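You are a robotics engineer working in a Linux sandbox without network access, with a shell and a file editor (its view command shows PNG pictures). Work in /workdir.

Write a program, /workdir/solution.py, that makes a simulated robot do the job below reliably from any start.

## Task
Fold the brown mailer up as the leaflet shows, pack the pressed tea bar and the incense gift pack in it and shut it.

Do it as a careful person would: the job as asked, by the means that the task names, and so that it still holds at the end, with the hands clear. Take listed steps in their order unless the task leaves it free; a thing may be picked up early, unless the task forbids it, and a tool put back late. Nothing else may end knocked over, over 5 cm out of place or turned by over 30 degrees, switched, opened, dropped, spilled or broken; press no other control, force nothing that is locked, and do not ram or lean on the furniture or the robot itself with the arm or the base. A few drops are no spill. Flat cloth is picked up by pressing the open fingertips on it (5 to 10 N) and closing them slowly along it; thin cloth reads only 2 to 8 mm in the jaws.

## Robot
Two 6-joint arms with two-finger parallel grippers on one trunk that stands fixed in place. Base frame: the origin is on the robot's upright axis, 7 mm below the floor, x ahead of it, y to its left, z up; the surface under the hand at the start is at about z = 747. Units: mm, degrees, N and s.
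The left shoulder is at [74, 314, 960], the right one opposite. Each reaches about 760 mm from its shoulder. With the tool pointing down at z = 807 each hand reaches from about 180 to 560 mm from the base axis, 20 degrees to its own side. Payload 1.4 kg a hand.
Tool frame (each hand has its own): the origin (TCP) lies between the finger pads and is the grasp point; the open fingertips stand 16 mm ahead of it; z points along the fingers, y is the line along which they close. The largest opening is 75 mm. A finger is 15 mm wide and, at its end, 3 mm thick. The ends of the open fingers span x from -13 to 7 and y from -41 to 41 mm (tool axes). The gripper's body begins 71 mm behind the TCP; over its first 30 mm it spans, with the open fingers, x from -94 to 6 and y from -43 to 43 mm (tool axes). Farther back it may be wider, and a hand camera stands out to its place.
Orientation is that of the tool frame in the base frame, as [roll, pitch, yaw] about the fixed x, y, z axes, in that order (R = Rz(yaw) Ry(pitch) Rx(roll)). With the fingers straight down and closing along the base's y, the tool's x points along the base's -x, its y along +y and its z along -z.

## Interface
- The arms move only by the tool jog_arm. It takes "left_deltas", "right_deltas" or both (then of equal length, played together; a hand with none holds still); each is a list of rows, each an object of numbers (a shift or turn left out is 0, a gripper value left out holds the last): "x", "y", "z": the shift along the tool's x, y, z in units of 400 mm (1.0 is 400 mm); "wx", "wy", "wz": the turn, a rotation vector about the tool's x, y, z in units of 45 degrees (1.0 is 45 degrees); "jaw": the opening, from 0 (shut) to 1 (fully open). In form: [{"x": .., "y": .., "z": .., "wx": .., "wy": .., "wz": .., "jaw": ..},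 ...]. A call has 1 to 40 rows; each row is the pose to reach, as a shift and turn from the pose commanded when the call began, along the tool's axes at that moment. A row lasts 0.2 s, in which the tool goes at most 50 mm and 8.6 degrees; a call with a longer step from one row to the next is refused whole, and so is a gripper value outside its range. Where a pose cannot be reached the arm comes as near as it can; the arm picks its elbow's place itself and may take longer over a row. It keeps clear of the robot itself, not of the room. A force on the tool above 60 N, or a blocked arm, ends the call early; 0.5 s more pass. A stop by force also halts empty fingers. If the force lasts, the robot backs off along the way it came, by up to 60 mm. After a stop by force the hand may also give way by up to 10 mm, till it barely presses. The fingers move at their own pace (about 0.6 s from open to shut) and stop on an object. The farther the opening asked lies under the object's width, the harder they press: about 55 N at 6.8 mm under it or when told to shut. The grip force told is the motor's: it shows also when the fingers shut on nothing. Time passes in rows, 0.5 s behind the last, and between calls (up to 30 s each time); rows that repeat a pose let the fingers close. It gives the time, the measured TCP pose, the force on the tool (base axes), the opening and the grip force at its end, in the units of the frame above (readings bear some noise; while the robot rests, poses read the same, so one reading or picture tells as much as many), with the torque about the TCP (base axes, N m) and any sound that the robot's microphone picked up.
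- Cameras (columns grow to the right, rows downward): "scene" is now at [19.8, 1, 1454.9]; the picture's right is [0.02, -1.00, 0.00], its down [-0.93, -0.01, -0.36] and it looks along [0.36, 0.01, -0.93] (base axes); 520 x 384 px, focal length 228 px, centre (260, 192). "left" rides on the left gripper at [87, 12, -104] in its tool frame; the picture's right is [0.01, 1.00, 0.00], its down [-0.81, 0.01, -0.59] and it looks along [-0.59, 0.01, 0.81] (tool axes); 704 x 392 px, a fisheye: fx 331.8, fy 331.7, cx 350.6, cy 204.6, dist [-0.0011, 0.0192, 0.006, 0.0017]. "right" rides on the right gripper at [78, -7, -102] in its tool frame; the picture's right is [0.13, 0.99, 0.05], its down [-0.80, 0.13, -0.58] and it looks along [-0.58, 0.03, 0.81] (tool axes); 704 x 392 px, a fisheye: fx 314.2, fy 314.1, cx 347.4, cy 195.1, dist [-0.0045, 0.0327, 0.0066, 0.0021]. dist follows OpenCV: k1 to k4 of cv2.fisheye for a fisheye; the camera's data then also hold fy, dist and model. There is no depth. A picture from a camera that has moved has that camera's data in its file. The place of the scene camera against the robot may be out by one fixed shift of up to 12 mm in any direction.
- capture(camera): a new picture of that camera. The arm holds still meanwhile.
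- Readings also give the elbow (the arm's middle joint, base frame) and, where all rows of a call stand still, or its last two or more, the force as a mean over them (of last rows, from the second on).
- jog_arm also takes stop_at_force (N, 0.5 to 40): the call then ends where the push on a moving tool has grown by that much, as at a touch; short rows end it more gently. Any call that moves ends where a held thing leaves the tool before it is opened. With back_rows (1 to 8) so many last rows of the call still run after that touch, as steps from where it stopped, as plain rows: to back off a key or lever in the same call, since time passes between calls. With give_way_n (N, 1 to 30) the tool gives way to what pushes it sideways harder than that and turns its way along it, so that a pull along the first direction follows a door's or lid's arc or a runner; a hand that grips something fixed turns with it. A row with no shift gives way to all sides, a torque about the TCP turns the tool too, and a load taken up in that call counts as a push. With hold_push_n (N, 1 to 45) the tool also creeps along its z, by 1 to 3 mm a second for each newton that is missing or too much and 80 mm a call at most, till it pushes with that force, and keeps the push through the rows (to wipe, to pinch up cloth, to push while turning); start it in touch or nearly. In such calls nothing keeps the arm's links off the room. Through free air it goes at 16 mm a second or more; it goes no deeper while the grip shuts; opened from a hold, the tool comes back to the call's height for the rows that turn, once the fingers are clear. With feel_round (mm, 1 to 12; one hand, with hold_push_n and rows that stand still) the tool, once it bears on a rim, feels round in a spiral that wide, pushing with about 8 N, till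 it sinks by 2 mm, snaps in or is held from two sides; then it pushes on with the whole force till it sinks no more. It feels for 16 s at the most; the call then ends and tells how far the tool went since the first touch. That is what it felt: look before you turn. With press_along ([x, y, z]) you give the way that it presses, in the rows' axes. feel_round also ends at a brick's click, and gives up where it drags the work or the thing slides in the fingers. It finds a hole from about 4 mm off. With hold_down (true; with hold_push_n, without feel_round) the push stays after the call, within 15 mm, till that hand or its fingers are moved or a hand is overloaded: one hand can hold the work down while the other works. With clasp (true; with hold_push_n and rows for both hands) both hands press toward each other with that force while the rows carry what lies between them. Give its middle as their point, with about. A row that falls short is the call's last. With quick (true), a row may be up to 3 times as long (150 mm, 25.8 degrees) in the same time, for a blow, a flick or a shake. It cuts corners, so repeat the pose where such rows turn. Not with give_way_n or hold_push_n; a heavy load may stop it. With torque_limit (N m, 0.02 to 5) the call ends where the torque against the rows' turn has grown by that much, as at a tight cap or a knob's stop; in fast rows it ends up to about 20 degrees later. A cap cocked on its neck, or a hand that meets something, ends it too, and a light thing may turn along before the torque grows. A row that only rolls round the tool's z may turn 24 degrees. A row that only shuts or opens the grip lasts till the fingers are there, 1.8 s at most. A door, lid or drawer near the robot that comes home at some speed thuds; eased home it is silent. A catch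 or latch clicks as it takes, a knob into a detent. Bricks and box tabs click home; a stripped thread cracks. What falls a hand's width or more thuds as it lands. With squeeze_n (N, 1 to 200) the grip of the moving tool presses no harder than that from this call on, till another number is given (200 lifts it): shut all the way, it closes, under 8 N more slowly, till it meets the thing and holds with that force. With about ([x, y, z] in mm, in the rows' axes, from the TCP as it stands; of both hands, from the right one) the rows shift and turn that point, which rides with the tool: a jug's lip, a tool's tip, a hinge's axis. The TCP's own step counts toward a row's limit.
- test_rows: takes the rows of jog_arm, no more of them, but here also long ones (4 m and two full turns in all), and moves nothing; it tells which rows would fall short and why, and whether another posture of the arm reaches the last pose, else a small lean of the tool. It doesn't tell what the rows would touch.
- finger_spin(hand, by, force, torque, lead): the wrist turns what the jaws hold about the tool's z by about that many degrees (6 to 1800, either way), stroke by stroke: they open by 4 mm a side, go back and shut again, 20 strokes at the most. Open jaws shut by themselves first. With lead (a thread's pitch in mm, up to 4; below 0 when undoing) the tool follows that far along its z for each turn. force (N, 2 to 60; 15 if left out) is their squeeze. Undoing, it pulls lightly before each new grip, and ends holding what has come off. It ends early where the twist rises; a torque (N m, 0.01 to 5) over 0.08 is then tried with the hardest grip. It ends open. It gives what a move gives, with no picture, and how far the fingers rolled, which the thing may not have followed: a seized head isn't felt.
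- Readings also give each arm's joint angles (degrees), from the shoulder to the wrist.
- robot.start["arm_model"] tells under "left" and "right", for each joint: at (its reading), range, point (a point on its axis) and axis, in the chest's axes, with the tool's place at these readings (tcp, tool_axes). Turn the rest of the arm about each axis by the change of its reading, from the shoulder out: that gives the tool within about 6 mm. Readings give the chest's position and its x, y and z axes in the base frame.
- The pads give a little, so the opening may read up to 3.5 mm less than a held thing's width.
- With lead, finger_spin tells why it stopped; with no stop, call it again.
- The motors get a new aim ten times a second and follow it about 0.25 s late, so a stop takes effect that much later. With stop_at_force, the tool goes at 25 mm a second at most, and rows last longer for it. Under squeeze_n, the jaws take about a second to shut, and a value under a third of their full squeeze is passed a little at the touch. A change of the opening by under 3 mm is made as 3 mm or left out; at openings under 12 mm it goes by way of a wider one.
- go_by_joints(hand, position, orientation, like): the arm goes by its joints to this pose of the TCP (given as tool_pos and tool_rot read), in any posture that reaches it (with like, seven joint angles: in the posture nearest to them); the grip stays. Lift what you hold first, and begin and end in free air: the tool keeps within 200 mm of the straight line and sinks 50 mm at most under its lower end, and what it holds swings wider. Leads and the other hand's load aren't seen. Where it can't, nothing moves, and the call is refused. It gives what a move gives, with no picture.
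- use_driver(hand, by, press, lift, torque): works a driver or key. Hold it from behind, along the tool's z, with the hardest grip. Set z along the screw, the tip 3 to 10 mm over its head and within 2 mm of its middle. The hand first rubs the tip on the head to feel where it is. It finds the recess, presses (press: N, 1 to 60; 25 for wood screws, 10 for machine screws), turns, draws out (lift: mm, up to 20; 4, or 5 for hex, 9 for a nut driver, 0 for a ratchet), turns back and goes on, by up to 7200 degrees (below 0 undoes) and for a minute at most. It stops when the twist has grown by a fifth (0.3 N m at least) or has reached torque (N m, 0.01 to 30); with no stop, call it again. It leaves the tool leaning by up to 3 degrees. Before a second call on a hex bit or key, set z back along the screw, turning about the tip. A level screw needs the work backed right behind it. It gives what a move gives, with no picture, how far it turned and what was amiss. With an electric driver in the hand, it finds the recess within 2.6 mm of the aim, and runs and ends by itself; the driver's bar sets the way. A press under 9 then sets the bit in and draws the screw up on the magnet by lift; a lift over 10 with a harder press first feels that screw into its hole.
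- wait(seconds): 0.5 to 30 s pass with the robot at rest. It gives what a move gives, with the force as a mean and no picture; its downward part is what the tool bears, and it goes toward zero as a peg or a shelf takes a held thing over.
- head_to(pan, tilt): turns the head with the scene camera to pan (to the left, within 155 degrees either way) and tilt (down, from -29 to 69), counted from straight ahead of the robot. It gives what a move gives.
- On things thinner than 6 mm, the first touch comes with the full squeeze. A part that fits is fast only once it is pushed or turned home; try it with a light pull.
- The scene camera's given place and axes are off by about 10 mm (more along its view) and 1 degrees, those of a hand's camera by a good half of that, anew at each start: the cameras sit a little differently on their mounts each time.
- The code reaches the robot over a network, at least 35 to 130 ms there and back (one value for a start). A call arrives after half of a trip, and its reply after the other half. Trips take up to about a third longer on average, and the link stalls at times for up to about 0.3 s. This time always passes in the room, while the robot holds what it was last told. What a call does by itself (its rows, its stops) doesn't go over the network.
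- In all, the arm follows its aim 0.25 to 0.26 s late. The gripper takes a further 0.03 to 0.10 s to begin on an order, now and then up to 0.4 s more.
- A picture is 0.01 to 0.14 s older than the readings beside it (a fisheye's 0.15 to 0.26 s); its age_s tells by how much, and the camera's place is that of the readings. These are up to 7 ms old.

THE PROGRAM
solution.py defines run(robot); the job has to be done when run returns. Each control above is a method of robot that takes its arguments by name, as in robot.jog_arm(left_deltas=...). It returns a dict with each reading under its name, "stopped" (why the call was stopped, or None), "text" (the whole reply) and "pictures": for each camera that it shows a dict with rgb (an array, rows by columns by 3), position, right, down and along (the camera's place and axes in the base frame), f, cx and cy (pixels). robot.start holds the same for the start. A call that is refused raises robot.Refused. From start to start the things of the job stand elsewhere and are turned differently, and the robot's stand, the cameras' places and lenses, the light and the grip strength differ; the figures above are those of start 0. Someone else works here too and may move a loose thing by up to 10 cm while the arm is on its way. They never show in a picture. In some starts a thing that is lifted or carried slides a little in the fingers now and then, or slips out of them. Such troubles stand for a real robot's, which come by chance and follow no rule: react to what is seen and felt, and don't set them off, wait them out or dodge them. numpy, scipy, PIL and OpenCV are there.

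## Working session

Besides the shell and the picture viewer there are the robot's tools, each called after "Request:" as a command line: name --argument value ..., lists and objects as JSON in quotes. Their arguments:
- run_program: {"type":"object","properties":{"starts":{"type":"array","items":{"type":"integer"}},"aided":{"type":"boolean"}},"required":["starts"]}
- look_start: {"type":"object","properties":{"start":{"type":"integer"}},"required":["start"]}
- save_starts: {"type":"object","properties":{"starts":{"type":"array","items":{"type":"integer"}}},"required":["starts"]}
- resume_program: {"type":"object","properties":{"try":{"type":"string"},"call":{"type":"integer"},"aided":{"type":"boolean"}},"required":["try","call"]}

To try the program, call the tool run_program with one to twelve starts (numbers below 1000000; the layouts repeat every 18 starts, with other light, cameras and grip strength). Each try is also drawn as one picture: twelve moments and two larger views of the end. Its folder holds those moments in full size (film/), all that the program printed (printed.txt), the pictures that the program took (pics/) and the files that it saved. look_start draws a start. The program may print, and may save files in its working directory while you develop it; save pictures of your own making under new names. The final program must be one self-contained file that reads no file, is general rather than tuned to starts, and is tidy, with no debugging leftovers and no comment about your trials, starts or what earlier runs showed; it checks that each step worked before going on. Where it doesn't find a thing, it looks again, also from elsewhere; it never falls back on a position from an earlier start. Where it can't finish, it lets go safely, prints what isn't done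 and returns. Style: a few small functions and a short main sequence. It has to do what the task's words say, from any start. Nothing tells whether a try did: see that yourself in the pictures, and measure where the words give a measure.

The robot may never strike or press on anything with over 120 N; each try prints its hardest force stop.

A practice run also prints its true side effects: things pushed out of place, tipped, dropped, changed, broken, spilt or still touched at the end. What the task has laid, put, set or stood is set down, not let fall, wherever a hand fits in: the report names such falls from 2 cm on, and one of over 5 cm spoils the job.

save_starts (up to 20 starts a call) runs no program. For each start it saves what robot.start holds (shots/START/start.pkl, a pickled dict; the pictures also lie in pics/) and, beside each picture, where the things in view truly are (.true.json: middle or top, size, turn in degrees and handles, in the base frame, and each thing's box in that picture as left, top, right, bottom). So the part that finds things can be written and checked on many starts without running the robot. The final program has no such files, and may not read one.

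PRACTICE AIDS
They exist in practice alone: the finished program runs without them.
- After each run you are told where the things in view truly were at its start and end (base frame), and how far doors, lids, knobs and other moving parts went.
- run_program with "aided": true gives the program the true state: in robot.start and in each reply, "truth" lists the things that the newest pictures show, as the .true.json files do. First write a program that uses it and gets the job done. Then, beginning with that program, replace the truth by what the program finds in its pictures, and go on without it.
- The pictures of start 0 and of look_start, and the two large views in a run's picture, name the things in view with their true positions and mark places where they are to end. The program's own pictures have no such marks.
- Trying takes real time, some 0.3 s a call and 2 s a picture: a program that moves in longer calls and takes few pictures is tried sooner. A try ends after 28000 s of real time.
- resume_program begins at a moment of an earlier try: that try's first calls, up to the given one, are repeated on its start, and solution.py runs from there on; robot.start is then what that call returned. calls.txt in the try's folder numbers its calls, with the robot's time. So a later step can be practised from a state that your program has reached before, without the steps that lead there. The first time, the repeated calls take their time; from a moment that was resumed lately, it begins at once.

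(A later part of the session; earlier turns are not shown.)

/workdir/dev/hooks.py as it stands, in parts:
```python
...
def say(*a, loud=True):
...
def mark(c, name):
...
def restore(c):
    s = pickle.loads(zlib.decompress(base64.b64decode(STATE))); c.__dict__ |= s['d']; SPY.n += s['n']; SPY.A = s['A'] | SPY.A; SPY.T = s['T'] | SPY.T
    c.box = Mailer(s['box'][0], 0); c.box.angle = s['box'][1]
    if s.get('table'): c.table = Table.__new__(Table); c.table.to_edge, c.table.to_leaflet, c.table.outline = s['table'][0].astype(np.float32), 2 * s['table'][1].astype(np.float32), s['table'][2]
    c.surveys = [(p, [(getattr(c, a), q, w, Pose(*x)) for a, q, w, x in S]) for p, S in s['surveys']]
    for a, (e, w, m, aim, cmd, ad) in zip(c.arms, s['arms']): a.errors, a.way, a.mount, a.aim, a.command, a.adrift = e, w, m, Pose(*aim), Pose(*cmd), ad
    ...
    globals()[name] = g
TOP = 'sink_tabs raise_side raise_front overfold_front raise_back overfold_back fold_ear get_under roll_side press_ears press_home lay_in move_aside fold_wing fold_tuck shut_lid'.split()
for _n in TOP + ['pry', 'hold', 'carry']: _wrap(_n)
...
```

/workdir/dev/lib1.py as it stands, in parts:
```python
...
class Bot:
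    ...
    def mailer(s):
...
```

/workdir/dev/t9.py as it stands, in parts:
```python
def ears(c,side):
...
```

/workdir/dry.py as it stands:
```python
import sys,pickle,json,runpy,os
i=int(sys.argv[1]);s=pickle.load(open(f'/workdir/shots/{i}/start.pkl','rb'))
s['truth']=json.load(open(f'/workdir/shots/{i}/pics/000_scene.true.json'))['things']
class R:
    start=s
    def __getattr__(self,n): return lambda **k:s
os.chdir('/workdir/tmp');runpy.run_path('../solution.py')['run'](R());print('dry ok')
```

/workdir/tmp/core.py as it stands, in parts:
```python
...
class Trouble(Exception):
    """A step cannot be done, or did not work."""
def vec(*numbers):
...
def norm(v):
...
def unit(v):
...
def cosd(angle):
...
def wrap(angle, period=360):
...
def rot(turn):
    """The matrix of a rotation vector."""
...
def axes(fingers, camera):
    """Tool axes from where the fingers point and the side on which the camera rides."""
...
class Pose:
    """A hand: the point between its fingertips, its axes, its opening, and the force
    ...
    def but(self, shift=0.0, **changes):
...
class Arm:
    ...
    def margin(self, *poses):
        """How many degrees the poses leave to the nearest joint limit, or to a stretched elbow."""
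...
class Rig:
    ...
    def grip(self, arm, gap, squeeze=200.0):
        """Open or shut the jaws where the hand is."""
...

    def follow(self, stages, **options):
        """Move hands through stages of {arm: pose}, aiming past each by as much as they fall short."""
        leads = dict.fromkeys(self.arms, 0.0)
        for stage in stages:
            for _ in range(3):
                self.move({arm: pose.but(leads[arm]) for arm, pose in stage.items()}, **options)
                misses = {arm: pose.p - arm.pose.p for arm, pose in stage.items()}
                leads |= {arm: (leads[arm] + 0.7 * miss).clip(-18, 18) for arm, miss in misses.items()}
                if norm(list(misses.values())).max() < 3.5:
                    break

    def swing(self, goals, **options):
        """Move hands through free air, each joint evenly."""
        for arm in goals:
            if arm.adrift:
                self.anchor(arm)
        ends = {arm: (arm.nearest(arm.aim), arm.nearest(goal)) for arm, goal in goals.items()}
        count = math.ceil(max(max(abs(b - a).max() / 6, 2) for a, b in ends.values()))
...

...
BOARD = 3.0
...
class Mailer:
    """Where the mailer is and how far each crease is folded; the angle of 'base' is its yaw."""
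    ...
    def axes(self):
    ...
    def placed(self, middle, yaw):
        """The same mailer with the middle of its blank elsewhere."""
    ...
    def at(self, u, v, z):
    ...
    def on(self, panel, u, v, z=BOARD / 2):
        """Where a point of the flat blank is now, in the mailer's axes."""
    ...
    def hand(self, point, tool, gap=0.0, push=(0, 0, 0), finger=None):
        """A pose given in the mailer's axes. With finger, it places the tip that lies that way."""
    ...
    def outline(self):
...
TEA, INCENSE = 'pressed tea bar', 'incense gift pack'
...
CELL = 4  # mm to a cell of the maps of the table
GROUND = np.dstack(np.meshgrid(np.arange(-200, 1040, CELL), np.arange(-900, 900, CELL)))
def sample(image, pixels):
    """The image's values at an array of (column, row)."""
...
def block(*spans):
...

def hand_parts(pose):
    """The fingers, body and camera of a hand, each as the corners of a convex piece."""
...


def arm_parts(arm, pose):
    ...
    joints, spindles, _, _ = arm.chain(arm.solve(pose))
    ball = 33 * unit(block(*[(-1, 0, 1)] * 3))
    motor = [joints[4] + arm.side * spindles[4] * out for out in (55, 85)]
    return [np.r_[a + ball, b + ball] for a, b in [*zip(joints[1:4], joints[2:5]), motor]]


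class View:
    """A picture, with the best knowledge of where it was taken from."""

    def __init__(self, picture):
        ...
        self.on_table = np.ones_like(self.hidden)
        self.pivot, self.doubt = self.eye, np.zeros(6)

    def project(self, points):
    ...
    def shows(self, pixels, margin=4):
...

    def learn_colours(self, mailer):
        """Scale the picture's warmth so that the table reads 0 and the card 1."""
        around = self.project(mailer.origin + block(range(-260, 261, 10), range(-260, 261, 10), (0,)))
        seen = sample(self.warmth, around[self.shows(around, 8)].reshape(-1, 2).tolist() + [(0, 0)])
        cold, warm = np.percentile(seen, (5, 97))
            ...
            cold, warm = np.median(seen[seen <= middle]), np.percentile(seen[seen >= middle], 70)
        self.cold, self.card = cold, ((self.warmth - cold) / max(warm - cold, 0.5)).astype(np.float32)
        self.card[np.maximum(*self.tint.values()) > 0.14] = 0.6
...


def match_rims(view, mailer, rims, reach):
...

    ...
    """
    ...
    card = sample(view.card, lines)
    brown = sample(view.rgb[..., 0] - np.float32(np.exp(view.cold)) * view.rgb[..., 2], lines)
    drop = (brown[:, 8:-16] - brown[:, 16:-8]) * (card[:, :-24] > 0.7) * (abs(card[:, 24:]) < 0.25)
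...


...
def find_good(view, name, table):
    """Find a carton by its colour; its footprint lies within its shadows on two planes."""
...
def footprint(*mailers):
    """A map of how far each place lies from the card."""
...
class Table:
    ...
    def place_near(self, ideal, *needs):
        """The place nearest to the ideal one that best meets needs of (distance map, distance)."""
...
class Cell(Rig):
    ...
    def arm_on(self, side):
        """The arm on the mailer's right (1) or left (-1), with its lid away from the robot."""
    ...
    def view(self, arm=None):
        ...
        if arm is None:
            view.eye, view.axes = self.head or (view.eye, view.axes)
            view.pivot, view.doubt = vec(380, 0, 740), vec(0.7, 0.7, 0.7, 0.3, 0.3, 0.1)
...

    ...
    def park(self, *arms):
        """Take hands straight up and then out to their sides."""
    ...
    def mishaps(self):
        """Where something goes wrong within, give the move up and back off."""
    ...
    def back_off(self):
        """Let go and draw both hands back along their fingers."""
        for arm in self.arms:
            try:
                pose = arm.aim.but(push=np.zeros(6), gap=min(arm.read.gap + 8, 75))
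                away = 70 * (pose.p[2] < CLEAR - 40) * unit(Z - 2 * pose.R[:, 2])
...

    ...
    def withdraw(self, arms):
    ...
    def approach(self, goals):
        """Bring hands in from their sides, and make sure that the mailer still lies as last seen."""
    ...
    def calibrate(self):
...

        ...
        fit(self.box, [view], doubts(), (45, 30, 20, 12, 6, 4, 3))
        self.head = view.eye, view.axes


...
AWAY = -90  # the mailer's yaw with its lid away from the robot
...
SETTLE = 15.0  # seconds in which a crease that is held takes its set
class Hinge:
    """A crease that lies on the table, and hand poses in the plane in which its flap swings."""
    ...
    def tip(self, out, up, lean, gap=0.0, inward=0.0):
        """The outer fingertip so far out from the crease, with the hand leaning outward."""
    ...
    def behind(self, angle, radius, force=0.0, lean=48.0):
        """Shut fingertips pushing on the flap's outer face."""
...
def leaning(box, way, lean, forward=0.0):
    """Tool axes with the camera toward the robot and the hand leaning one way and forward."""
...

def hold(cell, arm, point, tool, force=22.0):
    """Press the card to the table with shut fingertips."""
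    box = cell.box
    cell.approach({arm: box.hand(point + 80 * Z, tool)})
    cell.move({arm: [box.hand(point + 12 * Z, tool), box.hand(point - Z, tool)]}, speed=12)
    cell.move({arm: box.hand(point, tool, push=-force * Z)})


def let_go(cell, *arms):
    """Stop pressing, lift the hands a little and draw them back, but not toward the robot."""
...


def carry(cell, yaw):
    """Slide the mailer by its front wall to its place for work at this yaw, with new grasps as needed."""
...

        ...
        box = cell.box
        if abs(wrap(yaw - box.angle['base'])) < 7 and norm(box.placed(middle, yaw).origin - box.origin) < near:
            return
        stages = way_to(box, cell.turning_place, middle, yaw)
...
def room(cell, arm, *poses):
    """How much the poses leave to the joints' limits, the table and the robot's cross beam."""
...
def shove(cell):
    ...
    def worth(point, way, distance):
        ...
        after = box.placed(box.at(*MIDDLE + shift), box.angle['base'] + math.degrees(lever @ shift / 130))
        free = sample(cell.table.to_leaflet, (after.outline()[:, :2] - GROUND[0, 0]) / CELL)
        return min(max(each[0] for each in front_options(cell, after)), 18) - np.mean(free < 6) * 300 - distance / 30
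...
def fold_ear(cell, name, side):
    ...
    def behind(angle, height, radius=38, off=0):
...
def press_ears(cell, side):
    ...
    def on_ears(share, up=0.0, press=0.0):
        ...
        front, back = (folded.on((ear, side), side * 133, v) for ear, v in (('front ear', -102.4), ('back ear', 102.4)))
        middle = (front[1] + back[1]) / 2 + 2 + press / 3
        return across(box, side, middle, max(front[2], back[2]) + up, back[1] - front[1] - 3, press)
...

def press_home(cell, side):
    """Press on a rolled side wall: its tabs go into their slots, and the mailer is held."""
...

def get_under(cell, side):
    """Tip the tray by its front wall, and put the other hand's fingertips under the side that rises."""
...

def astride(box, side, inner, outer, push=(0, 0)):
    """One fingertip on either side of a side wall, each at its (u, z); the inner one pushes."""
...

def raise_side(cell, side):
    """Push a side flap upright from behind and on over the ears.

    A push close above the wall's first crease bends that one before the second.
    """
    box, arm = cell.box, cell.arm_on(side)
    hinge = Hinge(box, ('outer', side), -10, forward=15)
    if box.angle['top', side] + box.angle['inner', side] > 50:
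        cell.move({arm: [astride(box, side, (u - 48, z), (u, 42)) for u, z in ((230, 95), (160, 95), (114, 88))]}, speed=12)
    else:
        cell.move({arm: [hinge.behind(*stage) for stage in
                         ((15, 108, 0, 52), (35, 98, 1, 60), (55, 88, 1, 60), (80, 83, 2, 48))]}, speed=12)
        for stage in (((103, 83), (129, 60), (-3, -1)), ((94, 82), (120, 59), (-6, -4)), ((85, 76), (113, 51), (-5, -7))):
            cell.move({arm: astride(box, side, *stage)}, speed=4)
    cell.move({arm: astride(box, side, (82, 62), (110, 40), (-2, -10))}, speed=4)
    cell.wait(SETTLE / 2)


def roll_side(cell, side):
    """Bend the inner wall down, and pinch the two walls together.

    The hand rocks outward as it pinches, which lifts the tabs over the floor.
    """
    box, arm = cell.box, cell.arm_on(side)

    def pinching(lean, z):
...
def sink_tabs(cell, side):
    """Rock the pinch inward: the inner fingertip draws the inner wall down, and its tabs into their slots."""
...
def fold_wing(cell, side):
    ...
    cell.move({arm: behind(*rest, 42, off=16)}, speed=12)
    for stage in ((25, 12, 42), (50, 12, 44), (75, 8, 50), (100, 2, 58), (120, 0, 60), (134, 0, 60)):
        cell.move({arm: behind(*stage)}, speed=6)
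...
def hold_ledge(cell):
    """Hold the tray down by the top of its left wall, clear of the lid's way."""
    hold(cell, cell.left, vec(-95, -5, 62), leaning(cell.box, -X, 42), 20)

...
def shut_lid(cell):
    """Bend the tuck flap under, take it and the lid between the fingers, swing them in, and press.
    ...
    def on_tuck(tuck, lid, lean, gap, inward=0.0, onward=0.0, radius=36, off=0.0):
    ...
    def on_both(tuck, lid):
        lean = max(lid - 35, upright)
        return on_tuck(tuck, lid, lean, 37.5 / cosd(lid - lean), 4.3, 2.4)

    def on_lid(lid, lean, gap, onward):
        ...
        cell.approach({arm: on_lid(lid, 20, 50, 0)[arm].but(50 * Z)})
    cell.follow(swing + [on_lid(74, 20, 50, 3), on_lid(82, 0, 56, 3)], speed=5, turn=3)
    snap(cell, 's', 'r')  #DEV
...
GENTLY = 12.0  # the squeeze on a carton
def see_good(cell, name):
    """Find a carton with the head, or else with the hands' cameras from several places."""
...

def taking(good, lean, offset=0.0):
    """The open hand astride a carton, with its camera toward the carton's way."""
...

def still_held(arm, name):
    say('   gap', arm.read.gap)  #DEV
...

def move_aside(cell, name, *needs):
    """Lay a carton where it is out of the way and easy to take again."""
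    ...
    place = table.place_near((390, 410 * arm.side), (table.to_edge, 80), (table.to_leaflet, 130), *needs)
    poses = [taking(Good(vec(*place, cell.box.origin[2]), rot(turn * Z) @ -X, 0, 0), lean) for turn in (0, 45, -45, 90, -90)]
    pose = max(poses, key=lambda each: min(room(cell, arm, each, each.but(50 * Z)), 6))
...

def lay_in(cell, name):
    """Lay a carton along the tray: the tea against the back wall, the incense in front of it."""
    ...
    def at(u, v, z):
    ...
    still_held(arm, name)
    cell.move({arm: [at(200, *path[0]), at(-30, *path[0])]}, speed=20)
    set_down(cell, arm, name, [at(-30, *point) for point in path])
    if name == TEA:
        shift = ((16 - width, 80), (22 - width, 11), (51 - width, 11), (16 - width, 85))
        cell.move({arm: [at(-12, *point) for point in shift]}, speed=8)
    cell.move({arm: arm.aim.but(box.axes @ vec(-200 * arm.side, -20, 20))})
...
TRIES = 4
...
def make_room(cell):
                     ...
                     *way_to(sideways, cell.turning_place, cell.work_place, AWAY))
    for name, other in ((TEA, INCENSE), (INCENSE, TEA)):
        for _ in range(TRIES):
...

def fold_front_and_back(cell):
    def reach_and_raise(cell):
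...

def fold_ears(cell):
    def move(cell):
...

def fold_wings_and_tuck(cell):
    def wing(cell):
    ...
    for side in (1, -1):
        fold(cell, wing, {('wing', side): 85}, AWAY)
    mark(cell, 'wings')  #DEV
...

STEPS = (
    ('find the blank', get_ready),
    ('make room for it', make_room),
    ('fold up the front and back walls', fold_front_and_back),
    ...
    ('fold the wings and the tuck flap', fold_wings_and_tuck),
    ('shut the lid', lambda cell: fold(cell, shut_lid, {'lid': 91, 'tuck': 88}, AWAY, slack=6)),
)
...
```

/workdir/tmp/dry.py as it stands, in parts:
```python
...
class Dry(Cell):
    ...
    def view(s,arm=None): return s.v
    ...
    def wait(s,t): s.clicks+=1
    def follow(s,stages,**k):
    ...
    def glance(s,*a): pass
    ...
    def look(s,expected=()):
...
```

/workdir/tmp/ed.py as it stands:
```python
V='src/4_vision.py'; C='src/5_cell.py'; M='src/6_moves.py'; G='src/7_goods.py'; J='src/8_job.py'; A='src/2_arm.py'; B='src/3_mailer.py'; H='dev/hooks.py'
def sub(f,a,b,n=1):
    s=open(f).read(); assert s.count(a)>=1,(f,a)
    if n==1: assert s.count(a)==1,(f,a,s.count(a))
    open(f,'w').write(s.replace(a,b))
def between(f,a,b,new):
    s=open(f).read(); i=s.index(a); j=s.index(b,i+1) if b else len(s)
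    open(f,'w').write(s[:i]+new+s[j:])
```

View /workdir/tmp/a.png

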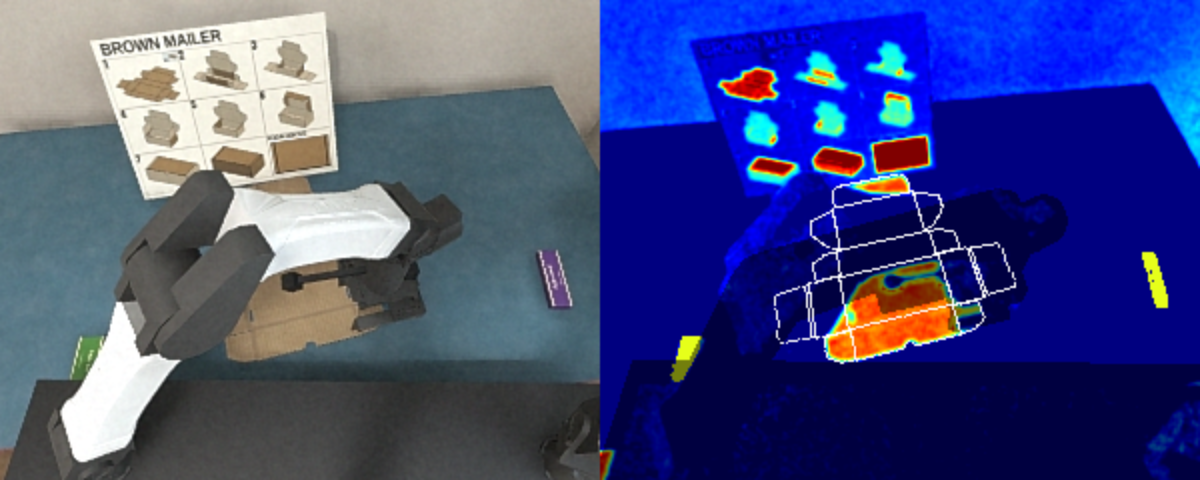

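```bash
cd /workdir && python3 - <<'E'
import sys; sys.path.insert(0,'tmp')
from ed import *
# --- vision: colours of the head are learnt once
between(V,"    def learn_colours(self, mailer):","        self.cold, self.card =",'''    def learn_colours(self, mailer):
        """Scale the picture's warmth so that the table reads 0 and the card 1."""
        cold, warm = self.tones = self.tones or self.tones_around(mailer.origin)
''')
sub(V,"    def learn_colours(self, mailer):",'''    def tones_around(self, place):
        """The warmth of the table and that of the card."""
        around = self.project(place + block(range(-260, 261, 10), range(-260, 261, 10), (0,)))
        seen = sample(self.warmth, around[self.shows(around, 8)].reshape(-1, 2).tolist() + [(0, 0)])
        cold, warm = np.percentile(seen, (5, 97))
        for _ in range(3):
            middle = (cold + warm) / 2
            cold, warm = np.median(seen[seen <= middle]), np.percentile(seen[seen >= middle], 70)
        return cold, warm

    def learn_colours(self, mailer):''')
sub(V,"        self.cold, self.card = cold, ((self","        self.card = ((self")
sub(V,"np.exp(view.cold)","np.exp(view.tones[0])")
sub(V,"self.pivot, self.doubt = self.eye, np.zeros(6)","self.pivot, self.doubt, self.tones = self.eye, np.zeros(6), None")
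between(V,"    ball = 33","\n\nclass View",'''    motor = [joints[4] + arm.side * spindles[4] * out for out in (55, 85)]
    forearm = [*joints[2:4], joints[2] + 60 * np.cross(unit(joints[3] - joints[2]), spindles[2])]
    ball = unit(block(*[(-1, 0, 1)] * 3))
    return [np.vstack([point + size * ball for point in points])
            for points, size in ((joints[1:3], 42), (forearm, 42), (joints[3:5], 33), (motor, 33))]
''')
sub(C,"view.eye, view.axes = self.head or (view.eye, view.axes)","view.eye, view.axes, view.tones = self.head or (view.eye, view.axes, None)")
sub(C,"self.head = view.eye, view.axes\n","self.head = view.eye, view.axes, view.tones\n")
sub(H,"    c.box = Mailer(s['box'][0], 0)","    c.head = (*c.head, None)[:3]\n    c.box = Mailer(s['box'][0], 0)")
# --- back off with a carton
sub(C,'''        """Let go and draw both hands back along their fingers."""
        for arm in self.arms:
            try:
''','''        """Set down what is carried, let go and draw both hands back along their fingers."""
        for arm in self.arms:
            try:
                if arm.aim.gap == 0 and arm.read.gap > 25 and arm.aim.p[2] > self.box.origin[2] + 25:
                    self.withdraw([arm])
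                    self.move({arm: arm.aim.but((self.box.origin + 9 - arm.aim.p) * Z)}, speed=10)
''')
# --- follow
between(A,"    def follow(self","    def swing(",'''    def follow(self, stages, limit=math.inf, **options):
        """Move hands through stages of {arm: pose}, aiming past each by as much as they fall short."""
        leads = dict.fromkeys(self.arms, 0.0)
        for stage in stages:
            for _ in range(3):
                self.move({arm: pose.but(leads[arm]) for arm, pose in stage.items()}, **options)
                misses = {arm: pose.p - arm.pose.p for arm, pose in stage.items()}
                leads |= {arm: (leads[arm] + 0.7 * miss).clip(-18, 18) for arm, miss in misses.items()}
                worst = norm(list(misses.values())).max()
                if worst < 3.5:
                    break
            if worst > limit:
                raise Trouble('the card does not give way')

''')
# --- moves
between(M,"def hold(cell","def let_go",'''def hold(cell, arm, point, tool, force=22.0, coming=80 * Z):
    """Press the card to the table with shut fingertips."""
    box = cell.box
    cell.approach({arm: box.hand(point + coming, tool)})
    cell.move({arm: [box.hand(point + 12 * Z, tool), box.hand(point - Z, tool)]}, speed=12)
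    cell.move({arm: box.hand(point, tool, push=-force * Z)})


''')
sub(M,"vec(-95, -5, 62), leaning(cell.box, -X, 42), 20)","vec(-95, -10, 62), leaning(cell.box, -X, 42), 20, vec(-45, 0, 60))")
sub(M,"def carry(cell, yaw):","def carry(cell, yaw, slack=1.0):")
sub(M,"""        if abs(wrap(yaw - box.angle['base'])) < 7 and norm(box.placed(middle, yaw).origin - box.origin) < near:
""","""        turned, away = abs(wrap(yaw - box.angle['base'])), norm(box.placed(middle, yaw).origin - box.origin)
        if turned < 7 * slack and away < near * slack:
""")
between(M,"        middle = (front[1] + back[1]) / 2 + 2","def press_home",'''        return across(box, side, (front[1] + back[1]) / 2 + 1, max(front[2], back[2]) + up,
                      back[1] - front[1] - 3, press)
    cell.approach({arm: on_ears(0, 40).but(box.axes @ X * side * 90)})
    cell.move({arm: [on_ears(0, 30), on_ears(0, 8)]}, speed=15)
    cell.follow([{arm: on_ears(share, 0, press)} for share, press in ((0, 3), (0.45, 8), (0.9, 14))], speed=3)


''')
between(M,"def get_under","def astride",'''def raise_side(cell, side):
    """Hold the tray by its front wall and push a side flap upright.

    To let the fingertips under a flap that lies flat, the tray is tipped.
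    """
    box, arm, helper = cell.box, cell.arm_on(side), cell.arm_on(-side)
    hinge = Hinge(box, ('outer', side), -10, forward=15)

    def grasp(gap, up=0.0, tip=0.0, press=0.0):
        turn, pivot = rot(-side * tip * Y), vec(-98 * side, 0, 0)
        point = box.on('front', -28 * side, -84) + up * Z
        return box.hand(pivot + turn @ (point - pivot), turn @ rot(5 * X) @ axes(-Z, -side * X), gap, -press * Z)
    cell.approach({helper: grasp(50, 60), arm: hinge.tip(138, 50, 48)})
    cell.move({helper: [grasp(50), grasp(0)], arm: hinge.tip(136, 3, 48)}, speed=10, rest=3)
    cell.move({helper: grasp(0, 5, 5)}, turn=2)
    cell.move({arm: hinge.tip(108, 3, 48)}, speed=8)
    cell.move({helper: [grasp(0), grasp(0, press=15)]}, speed=10, turn=2)
    stages = (15, 108, 1, 52), (35, 98, 1.5, 60), (55, 88, 2, 60), (75, 60, 3, 55), (96, 52, 4, 48)
    cell.move({arm: [hinge.behind(*stage) for stage in stages]}, speed=12)
    cell.wait(SETTLE / 2)
    cell.move({arm: [hinge.behind(60, 55, 1, 60), hinge.behind(30, 90, 0, 60)]}, speed=12)
    cell.move({helper: [grasp(0), grasp(50), grasp(50, 125)]}, speed=12)


''')
between(M,'''def raise_side(cell, side):
    """Push a side flap upright from behind''',"def roll_side",'''def bend_side(cell, side):
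    """Push a raised side flap on over the ears.

    A push close above the wall's first crease bends that one before the second.
    """
    box, arm = cell.box, cell.arm_on(side)
    hinge = Hinge(box, ('outer', side), -10, forward=15)
    if box.angle['top', side] + box.angle['inner', side] > 50:
        path = [astride(box, side, (u - 48, z), (u, 42)) for u, z in ((230, 95), (160, 95), (114, 88))]
        cell.move({arm: path}, speed=12)
    else:
        cell.move({arm: [hinge.behind(55, 88, 0, 60), hinge.behind(80, 83, 2, 48)]}, speed=12)
        for stage in (((103, 83), (129, 60), (-3, -1)), ((94, 82), (120, 59), (-6, -4)),
                      ((85, 76), (113, 51), (-5, -7))):
            cell.move({arm: astride(box, side, *stage)}, speed=4)
    cell.move({arm: astride(box, side, (82, 62), (110, 40), (-2, -10))}, speed=4)
    cell.wait(SETTLE / 2)


''')
sub(M,"(120, 0, 60), (134, 0, 60)):","(120, 0, 60), (144 + rest[0] / 10, 0, 60)):")
sub(M,"""        lean = max(lid - 35, upright)
        return on_tuck(tuck, lid, lean, 37.5 / cosd(lid - lean), 4.3, 2.4)""","""        lean = max(min(lid - 25, 32), upright)
        return on_tuck(tuck, lid, lean, 37.5 / cosd(lid - lean), 3.5, 3.2)""")
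sub(M,"on_lid(82, 0, 56, 3)], speed=5, turn=3)","on_lid(82, 0, 56, 3)], 22, speed=5, turn=3)")
# --- goods
between(G,"def taking(","def still_held",'''def taking(good, lean):
    """The open hand astride a carton, with its camera toward the carton's way."""
    tool = rot(lean * np.cross(Z, good.way)) @ axes(-Z, good.way)
    return Pose(good.middle + (7 + abs(lean) / 15) * Z, tool)


def viewing(good, lean):
    pose = taking(good, lean)
    return pose.but(pose.R @ vec(35, 0, -80))


def best_grasp(cell, good, arms):
    """The arm, the carton's way round and the hand's lean for taking it."""
    def worth(arm, good, lean):
        space = min(room(cell, arm, taking(good, lean), viewing(good, lean)), 8)
        return space - abs(lean) / 8 + arm.side * good.middle[1] / 100 - good.way[0] / 2
    return max(itertools.product(arms, (good, replace(good, way=-good.way)), (0, 15, -15, 30, -30)),
               key=lambda option: worth(*option))


def see_again(cell, arm, name, before):
    good = find_good(cell.view(arm), name, before.middle[2])
    say('   closer', good)  #DEV
    if not good:
        raise Trouble(f'the {name} is not where it was')
    return replace(good, way=good.way * np.sign(good.way @ before.way))


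def draw_near(cell, arm, good):
    """Rake a carton that lies crosswise out of reach toward the robot."""
    across = np.cross(Z, good.way)
    inward = across * np.sign(across @ (arm.shoulder - good.middle))
    pose = taking(replace(good, way=inward), 38).but(gap=40)
    cell.swing({arm: pose.but(70 * Z)})
    cell.move({arm: [pose.but(by * inward + up * Z) for by, up in ((-56, 35), (-56, 0), (50, 0), (42, 60))]}, speed=10)


def pick(cell, name):
    """Take a carton by its sides and lift it a little. Gives the arm and the lean of its hand."""
    arm, good, lean = best_grasp(cell, see_good(cell, name), cell.arms)
    if arm.margin(taking(good, lean)) < 0 and norm((good.middle - arm.shoulder)[:2]) > 400:
        draw_near(cell, arm, good)
        arm, good, lean = best_grasp(cell, see_good(cell, name), cell.arms)
    for _ in range(4):
        say('pick', name, arm.name, good, lean, room(cell, arm, taking(good, lean)))  #DEV
        cell.swing({arm: viewing(good, lean)}, rest=2)
        before, good = good, see_again(cell, arm, name, good)
        if norm(good.middle - before.middle) < 12 and good.way @ before.way > cosd(12):
            break
        arm, good, lean = best_grasp(cell, good, [arm])
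    else:
        raise Trouble(f'the {name} cannot be made out')
    cell.move({arm: [taking(good, lean).but(30 * Z), taking(good, lean)]}, speed=10)
    cell.grip(arm, 0, GENTLY)
    still_held(arm, name)
    held = see_again(cell, arm, name, good)
    if abs((held.middle - good.middle) @ good.way - (held.length - good.length) / 2) > 16:
        raise Trouble(f'the {name} is not held by its middle')
    cell.move({arm: arm.aim.but(22 * Z)}, speed=10)
    return arm, lean


''')
between(G,"def move_aside","    poses = [taking",'''def put_aside(cell, name, arm, lean, busy):
    """Lay a carton where it is out of the way and easy to take again."""
    table, other = cell.table, find_good(cell.view(), TEA if name == INCENSE else INCENSE, cell.box.origin[2])
    needs = [(table.to_edge, 80), (table.to_leaflet, 130), (busy, 135)]
    if other:
        needs.append((norm(GROUND - other.middle[:2]), 150))
    place = table.place_near((390, 410 * arm.side), *needs)
''')
sub(G,"""def lay_in(cell, name):""","""def lay_in(cell, name, arm):""")
sub(G,"""    box = cell.box
    arm, _ = pick(cell, name, (0,), 18)
    width = arm.read.gap
""","""    box, width = cell.box, arm.read.gap
""")
sub(G,"at(-30, *path[0])","at(0, *path[0])"); sub(G,"at(-30, *point)","at(0, *point)"); sub(G,"at(-12, *point)","at(0, *point)")
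# --- job
between(J,"    for name, other in ((TEA","def fold_front_and_back",'''    for name in (TEA, INCENSE):
        for _ in range(TRIES):
            if at_place(busy, see_good(cell, name).middle) > 110:
                break
            with cell.mishaps():
                put_aside(cell, name, *pick(cell, name), busy)
    cell.park()
    cell.look()


def fold(cell, move, expected, yaw=None, slack=12):
    """Make a move until the creases are seen to stand about as expected."""
    for attempt in range(TRIES + 1):
        if all(cell.box.angle[name] > angle - slack - 3 * max(attempt - 1, 0) for name, angle in expected.items()):
            return
        if attempt == TRIES:
            raise Trouble('the card does not stay folded')
        if yaw is not None:
            carry(cell, yaw)
        with cell.mishaps():
            move(cell)
        cell.look(expected)


''')
between(J,"def fold_ears","def fold_wings_and_tuck",'''def fold_ears(cell, sides=(1, -1)):
    def move(cell):
        hold(cell, cell.arm_on(-side), vec(-35 * side, -24, BOARD), leaning(cell.box, -side * X, 20, 12))
        for name in ('back ear', 'front ear'):
            if cell.box.angle[name, side] < 78:
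                fold_ear(cell, name, side)
        let_go(cell, cell.arm_on(-side))
    for side in sides:
        fold(cell, move, {('back ear', side): 86, ('front ear', side): 86}, AWAY)


def close_side(cell, side):
    """Roll a raised side flap in and press it home, while the other hand holds the other side."""
    box, arm, holder = cell.box, cell.arm_on(side), cell.arm_on(-side)
    first = box.angle['outer', -side] < 82
    cell.approach({arm: Hinge(box, ('outer', side), -10, forward=15).behind(22, 115, 0, 60)})
    (press_ears if first else press_home)(cell, -side)
    cell.glance(arm, {'front': 87, 'back': 84})
    if box.angle['outer', side] < 82:
        bend_side(cell, side)
        if first:
            cell.move({holder: holder.aim.but(-Z, gap=26)}, speed=2)
        roll_side(cell, side)
        sink_tabs(cell, side)
    press_home(cell, side)
    let_go(cell, arm, holder)


def close_sides(cell):
    mark(cell, 'ears')  #DEV
    for side in (1, -1):
        for _ in range(TRIES):
            if cell.box.angle['outer', side] < 20:
                fold_ears(cell, [side])
            fold(cell, lambda cell: raise_side(cell, side), {('outer', side): 52}, AWAY, slack=20)
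            carry(cell, AWAY)
            clicks = cell.clicks
            with cell.mishaps():
                close_side(cell, side)
            cell.look(dict.fromkeys([('outer', side), ('top', side), ('inner', side), 'front', 'back'], 90))
            if cell.clicks > clicks and cell.box.angle['outer', side] > 82:
                break
        else:
            raise Trouble('the tabs of a side wall do not go into their slots')
        mark(cell, 'side%d' % side)  #DEV


def pack(cell, name):
    for _ in range(TRIES + 2):
        carry(cell, AWAY, slack=1.5)
        with cell.mishaps():
            arm, lean = pick(cell, name)
            if lean:
                put_aside(cell, name, arm, lean, footprint(cell.box))
                continue
            lay_in(cell, name, arm)
        cell.look()
        place = (see_good(cell, name).middle - cell.box.origin) @ cell.box.axes
        say('packed at', place)  #DEV
        if abs(place[0]) < 60 and abs(place[1]) < 45:
            mark(cell, name[:3])  #DEV
            return
    raise Trouble(f'the {name} is not in the mailer')


''')
sub(J,"{('wing', side): 85}, AWAY)","{('wing', side): 89}, AWAY, slack=4.5)")
sub(J,"""

STEPS = (""",'''

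def shut(cell):
    def move(cell):
        if cell.box.angle['lid'] < 35:
            fold_wings_and_tuck(cell)
            carry(cell, AWAY, slack=2)
        shut_lid(cell)
    fold(cell, move, {'lid': 91, 'tuck': 88}, slack=6)


STEPS = (''')
sub(J,"lambda cell: fold(cell, shut_lid, {'lid': 91, 'tuck': 88}, AWAY, slack=6))","shut)")
sub(V,"def hand_parts(pose):",'''def at_place(ground_map, points):
    """What a map of the table holds under points."""
    return sample(ground_map, (points[..., :2] - GROUND[0, 0]) / CELL)


def hand_parts(pose):''')
sub(M,"sample(cell.table.to_leaflet, (after.outline()[:, :2] - GROUND[0, 0]) / CELL)","at_place(cell.table.to_leaflet, after.outline())")
sub(H,"get_under roll_side","bend_side roll_side"); sub(H,"lay_in move_aside","lay_in put_aside draw_near")
E
./mk full; cat tmp/dry.py
```

```text
import sys; sys.path[:0]=['dev','tmp']
from geo import *
from m3 import start_view
import core,inspect
from scipy.spatial import cKDTree
VERB=len(sys.argv)>2
core.say=(lambda *a:print('   ',*a)) if VERB else (lambda *a:print('   ',*a) if a[0] in('places','MISHAP','shove','pry','push') else None); core.snap=core.mark=lambda *a:None
FEET=[((577,241),(640,-175)),((619,200),(626,-210)),((685,112),(735,-305)),((650,95),(608,-322)),((626,402),(668,-14)),((598,385),(735,0)),((634,-49),(463,-433)),((640,262),(689,-154)),((633,228),(598,-185)),((685,-80),(647,-514)),((692,252),(755,-157)),((703,157),(843,-220)),((622,101),(675,-350)),((710,182),(762,-238)),((647,-77),(619,-500)),((605,402),(622,-35)),((797,105),(818,-315)),((696,175),(745,-245))]
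def tent(k,z):
    a,b=[vec(*p,z) for p in FEET[k]]; n=np.cross(unit(a-b),Z)
    return ConvexHull(vec(a,b,a+193*n,b+193*n,a+96*n+265*Z,b+96*n+265*Z)).equations
def pts(parts):
    return np.vstack([(p[:,None]*s+p[None]*(1-s)).reshape(-1,3) for p in parts for s in (0,.25,.5)])
def armpts(a,pose):
    return np.vstack([np.linspace(p[:27],p[27:],6).reshape(-1,3) for p in arm_parts(a,pose)[1:]])
class Rob:
    class Refused(Exception): pass
class Dry(Cell):
    def __init__(s,k):
        T=truth(k); m=T['brown mailer']; z=m['foot_top_z'][0]; s.robot=Rob; s.clicks=0
        s.left,s.right=s.arms=(L,R); s.box=Mailer((*m['centre'][:2],z),m['yaw']); s.log={}; s.untouched=False
        for a in s.arms: a.aim=a.read=s.rest_pose(a)
        v=start_view(pickle.load(open(f'shots/{k}/start.pkl','rb'))); v.doubt=vec(10,10,14,1,1,1); fit(s.box,[v],doubts(),(45,30,20,12,6,4,3)); s.v=v
        s.tent=tent(k,z); s.k=k
        s.goods={n:Good(vec(*T[n]['centre'][:2],z),rot(T[n]['yaw']*Z)@X,*T[n]['size'][:2]) for n in (TEA,INCENSE)}
    def view(s,arm=None): return s.v
    def put(s,name,key,val):
        d=s.log.setdefault(name,{}); d[key]=min(d.get(key,(999,'')),(val,s.info))
    def play(s,tracks,**k):
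        names=[f.function for f in inspect.stack(0)]
        name='/'.join(n for n in names[::-1] if n not in("follow","play",'move','swing','approach','grip','<module>','<lambda>','fold','job') and not n.startswith(('fold_front_','close_sides','fold_ears','fold_wings','pack','make_room')))
        for row in zip(*tracks.values()):
            P={a:a.aim for a in s.arms}
            for a,(q,aim) in zip(tracks,row):
                a.aim=aim; a.read=aim.but(gap=aim.gap or (45 if any(n in names for n in('pick','set_down','lay_in','move_aside')) else 58 if 'pry' in names else 9)); P[a]=a.nominal(q).but(gap=a.read.gap)
                s.info=f'{a.name[0]}{P[a].p.round().astype(int)} f{norm(aim.push[:3]):.0f} {names[1]}'
                s.put(name,'margin',min((q-LIMITS[0]).min(),(LIMITS[1]-q).min(),q[2]-30))
                o=a.order(q,np.zeros(6),aim); H=pts(hand_parts(o)); s.put(name,'beam',norm(np.maximum(np.maximum(vec(0,-420,830)-H,H-vec(178,420,890)),0)).min())
                qq=a.solve(o); s.put(name,'cmd',min((qq-LIMITS[0]).min(),(LIMITS[1]-qq).min()))
                H=np.r_[pts(hand_parts(P[a])),armpts(a,P[a])]
                s.put(name,'leaflet',(H@s.tent[:,:3].T+s.tent[:,3]).max(1).min()); s.put(name,'wall',600-abs(H[:,1]).max())
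                if not any(n in names for n in('pick','set_down','lay_in','move_aside')):
                    for g in s.goods.values():
                        l=(H-g.middle)@np.c_[g.way,np.cross(Z,g.way),Z]; s.put(name,'good',(abs(l)-(g.length/2,g.width/2,17)).max(1).min())
            if norm(P[L].p-P[R].p)<330:
                A,B=[np.r_[pts(hand_parts(P[a])),armpts(a,P[a])] for a in s.arms]; s.put(name,'arms',cKDTree(A).query(B,distance_upper_bound=60)[0].min())
    def wait(s,t): s.clicks+=1
    def follow(s,stages,**k):
        for st in stages: s.move(st,**k)
    def glance(s,*a): pass
    def back_off(s): raise Trouble('mishap')
    def find_blank(s): raise StopIteration
    def look(s,expected=()):
        Cell.look(s,expected); s.untouched=False
core.estimate=lambda views,m,e,t:m.folded(e)
core.find_good=lambda v,n,z:c.goods[n]
_sd=core.set_down
def set_down(cell,arm,name,path):
    _sd(cell,arm,name,path); cell.goods[name]=replace(cell.goods[name],middle=vec(*path[-1].p[:2],cell.box.origin[2]),way=unit(path[-1].R[:,0]*(1,1,0)))
core.set_down=set_down
_sh=core.shove
def shove(cell):
    _sh(cell); cell.box.origin[0]+=25*np.sign(380-cell.box.at(0,-80,0)[0])
core.shove=shove
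_w=core.way_to
def way_to(*a):
    r=_w(*a)
    if inspect.stack(0)[1].function=='carry':
      for b in r:
        H=b.outline(); c.put('blank','leaflet',(H@c.tent[:,:3].T+c.tent[:,3]).max(1).min())
    return r
core.way_to=way_to
LIM=dict(margin=0,cmd=.2,beam=1,leaflet=20,wall=-120,good=10,arms=12)
def job(k):
    global c
    c=Dry(k); print('LAYOUT',k)
    try: c.survey(FIRST_LOOKS+MORE_LOOKS)
    except StopIteration: pass
    c.survey=c.find_blank=c.note=lambda *a:None; Rob.head_to=lambda **k:None
    T0=Table(c.v,c.box); G=np.dstack([GROUND,np.full(GROUND.shape[:2],c.box.origin[2]+1)]); T0.to_edge=T0.to_edge+200*(k in(8,16)); T0.to_leaflet=distance_to((G@c.tent[:,:3].T+c.tent[:,3]).max(2)<0); core.Table=lambda *a:T0
    try:
        for n,f in STEPS[:STOP]: f(c)
    except Trouble as e: print('  TROUBLE',n,e)
    for n,d in c.log.items():
        bad=' '.join(f'{k}:{v:.0f}({i})' for k,(v,i) in d.items() if v<LIM[k])
        if bad: print('  ',n,bad)
import os
STOP=int(os.environ.get('STOP',99))
for k in eval(sys.argv[1]): job(k)
```

```bash
cd /workdir; grep -n "^def " src/7_goods.py src/8_job.py | cut -c1-100; sed -i "s/'move_aside'/'put_aside'/g" tmp/dry.py; (python3 tmp/dry.py "range(9)" > tmp/d1.txt 2>&1 &  python3 tmp/dry.py "range(9,18)" > tmp/d2.txt 2>&1; wait); cat tmp/d1.txt tmp/d2.txt | grep -v "places\|  pry \|  push "; cat dev/geo.py
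```

```text
src/7_goods.py:8:def see_good(cell, name):
src/7_goods.py:24:def taking(good, lean):
src/7_goods.py:30:def viewing(good, lean):
src/7_goods.py:35:def best_grasp(cell, good, arms):
src/7_goods.py:44:def see_again(cell, arm, name, before):
src/7_goods.py:52:def draw_near(cell, arm, good):
src/7_goods.py:61:def pick(cell, name):
src/7_goods.py:86:def still_held(arm, name):
src/7_goods.py:92:def set_down(cell, arm, name, path):
src/7_goods.py:102:def put_aside(cell, name, arm, lean, busy):
src/7_goods.py:116:def over_tray(box, arm, u, v, z, forward):
src/7_goods.py:121:def lay_in(cell, name, arm):
src/8_job.py:8:def get_ready(cell):
src/8_job.py:22:def make_room(cell):
src/8_job.py:37:def fold(cell, move, expected, yaw=None, slack=12):
src/8_job.py:51:def fold_front_and_back(cell):
src/8_job.py:69:def fold_ears(cell, sides=(1, -1)):
src/8_job.py:80:def close_side(cell, side):
src/8_job.py:97:def close_sides(cell):
src/8_job.py:116:def pack(cell, name):
src/8_job.py:134:def fold_wings_and_tuck(cell):
src/8_job.py:146:def shut(cell):
src/8_job.py:168:def run(robot):
LAYOUT 0
Traceback (most recent call last):
  File "/workdir/tmp/dry.py", line 89, in <module>
    for k in eval(sys.argv[1]): job(k)
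                                ~~~^^^
  File "/workdir/tmp/dry.py", line 77, in job
    try: c.survey(FIRST_LOOKS+MORE_LOOKS)
         ~~~~~~~~^^^^^^^^^^^^^^^^^^^^^^^^
  File "/workdir/tmp/core.py", line 1009, in survey
    self.swing({arm: pose}, rest=2)
    ~~~~~~~~~~^^^^^^^^^^^^^^^^^^^^^
  File "/workdir/tmp/core.py", line 324, in swing
    self.play({arm: [(q, goals[arm]) for q in np.linspace(a, b, count + 1)[1:]]
    ~~~~~~~~~^^^^^^^^^^^^^^^^^^^^^^^^^^^^^^^^^^^^^^^^^^^^^^^^^^^^^^^^^^^^^^^^^^
  File "/workdir/tmp/dry.py", line 40, in play
    H=np.r_[pts(hand_parts(P[a])),armpts(a,P[a])]
                                  ~~~~~~^^^^^^^^
  File "/workdir/tmp/dry.py", line 15, in armpts
    return np.vstack([np.linspace(p[:27],p[27:],6).reshape(-1,3) for p in arm_parts(a,pose)[1:]])
                      ~~~~~~~~~~~^^^^^^^^^^^^^^^^^
ValueError: operands could not be broadcast together with shapes (54,3) (27,3) 
LAYOUT 9
Traceback (most recent call last):
  File "/workdir/tmp/dry.py", line 89, in <module>
    for k in eval(sys.argv[1]): job(k)
                                ~~~^^^
  File "/workdir/tmp/dry.py", line 77, in job
    try: c.survey(FIRST_LOOKS+MORE_LOOKS)
         ~~~~~~~~^^^^^^^^^^^^^^^^^^^^^^^^
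  File "/workdir/tmp/core.py", line 1009, in survey
    self.swing({arm: pose}, rest=2)
    ~~~~~~~~~~^^^^^^^^^^^^^^^^^^^^^
  File "/workdir/tmp/core.py", line 324, in swing
    self.play({arm: [(q, goals[arm]) for q in np.linspace(a, b, count + 1)[1:]]
    ~~~~~~~~~^^^^^^^^^^^^^^^^^^^^^^^^^^^^^^^^^^^^^^^^^^^^^^^^^^^^^^^^^^^^^^^^^^
  File "/workdir/tmp/dry.py", line 40, in play
    H=np.r_[pts(hand_parts(P[a])),armpts(a,P[a])]
                                  ~~~~~~^^^^^^^^
  File "/workdir/tmp/dry.py", line 15, in armpts
    return np.vstack([np.linspace(p[:27],p[27:],6).reshape(-1,3) for p in arm_parts(a,pose)[1:]])
                      ~~~~~~~~~~~^^^^^^^^^^^^^^^^^
ValueError: operands could not be broadcast together with shapes (54,3) (27,3) 
import sys,json,glob,pickle
sys.path.insert(0,'/workdir/tmp')
from core import *
np.set_printoptions(precision=1,suppress=True,linewidth=200)
L,R=Arm('left',1),Arm('right',-1)
def truth(k):
    T={}
    for f in glob.glob(f'/workdir/shots/{k}/pics/*.true.json'):
        for t in json.load(open(f))['things']: T[t['name']]=t
    return T
def cloud(pose):
    out=[]
    for part in hand_parts(pose):
        for s in np.linspace(0,.5,6): out.append((part[:,None]*s+part[None]*(1-s)).reshape(-1,3))
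    return np.vstack(out)
def beam_clear(pose):
    P=cloud(pose); d=np.maximum(np.maximum(vec(0,-420,830)-P,P-vec(170,420,890)),0); return norm(d).min()
def apart(a,b):
    from scipy.spatial import cKDTree
    return cKDTree(cloud(a)).query(cloud(b))[0].min()
from scipy.spatial import ConvexHull
_g=np.mgrid[-230:231:4,-115:275:4].reshape(2,-1).T
_n=PANEL_MAP[2*_g[:,1]+600,2*_g[:,0]+600]
CARD=np.r_[np.c_[_g,np.full(len(_g),1.5)][_n<255],RIM]; CARD_N=np.r_[_n[_n<255],RIM_PANEL]
PN=['f+','f-','body','neck','cam','upper','fore','wrist','motor']
def card_points(box):
    T,S=map(np.array,zip(*box.frames().values())); return S[CARD_N]+np.einsum('nij,nj->ni',T[CARD_N],CARD)
def clear(arm,pose,box,skip=(),lim=12,first=0):
    P=card_points(box); out={}
    for n,part in list(zip(PN,hand_parts(pose)+arm_parts(arm,pose)))[first:]:
        E=ConvexHull(part).equations; d=(P@E[:,:3].T+E[:,3]).max(1)-1.5
        for k in np.unique(CARD_N[d<lim]):
            if NAMES[k] not in skip: out[n,NAMES[k]]=round(d[CARD_N==k].min())
        if n not in('f+','f-') and part[:,2].min()-box.origin[2]<lim: out[n,'table']=round(part[:,2].min()-box.origin[2])
    return ' '.join('%s/%s:%d'%(a,b if isinstance(b,str) else b[0]+'LR'[b[1]>0],v) for (a,b),v in out.items())
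```

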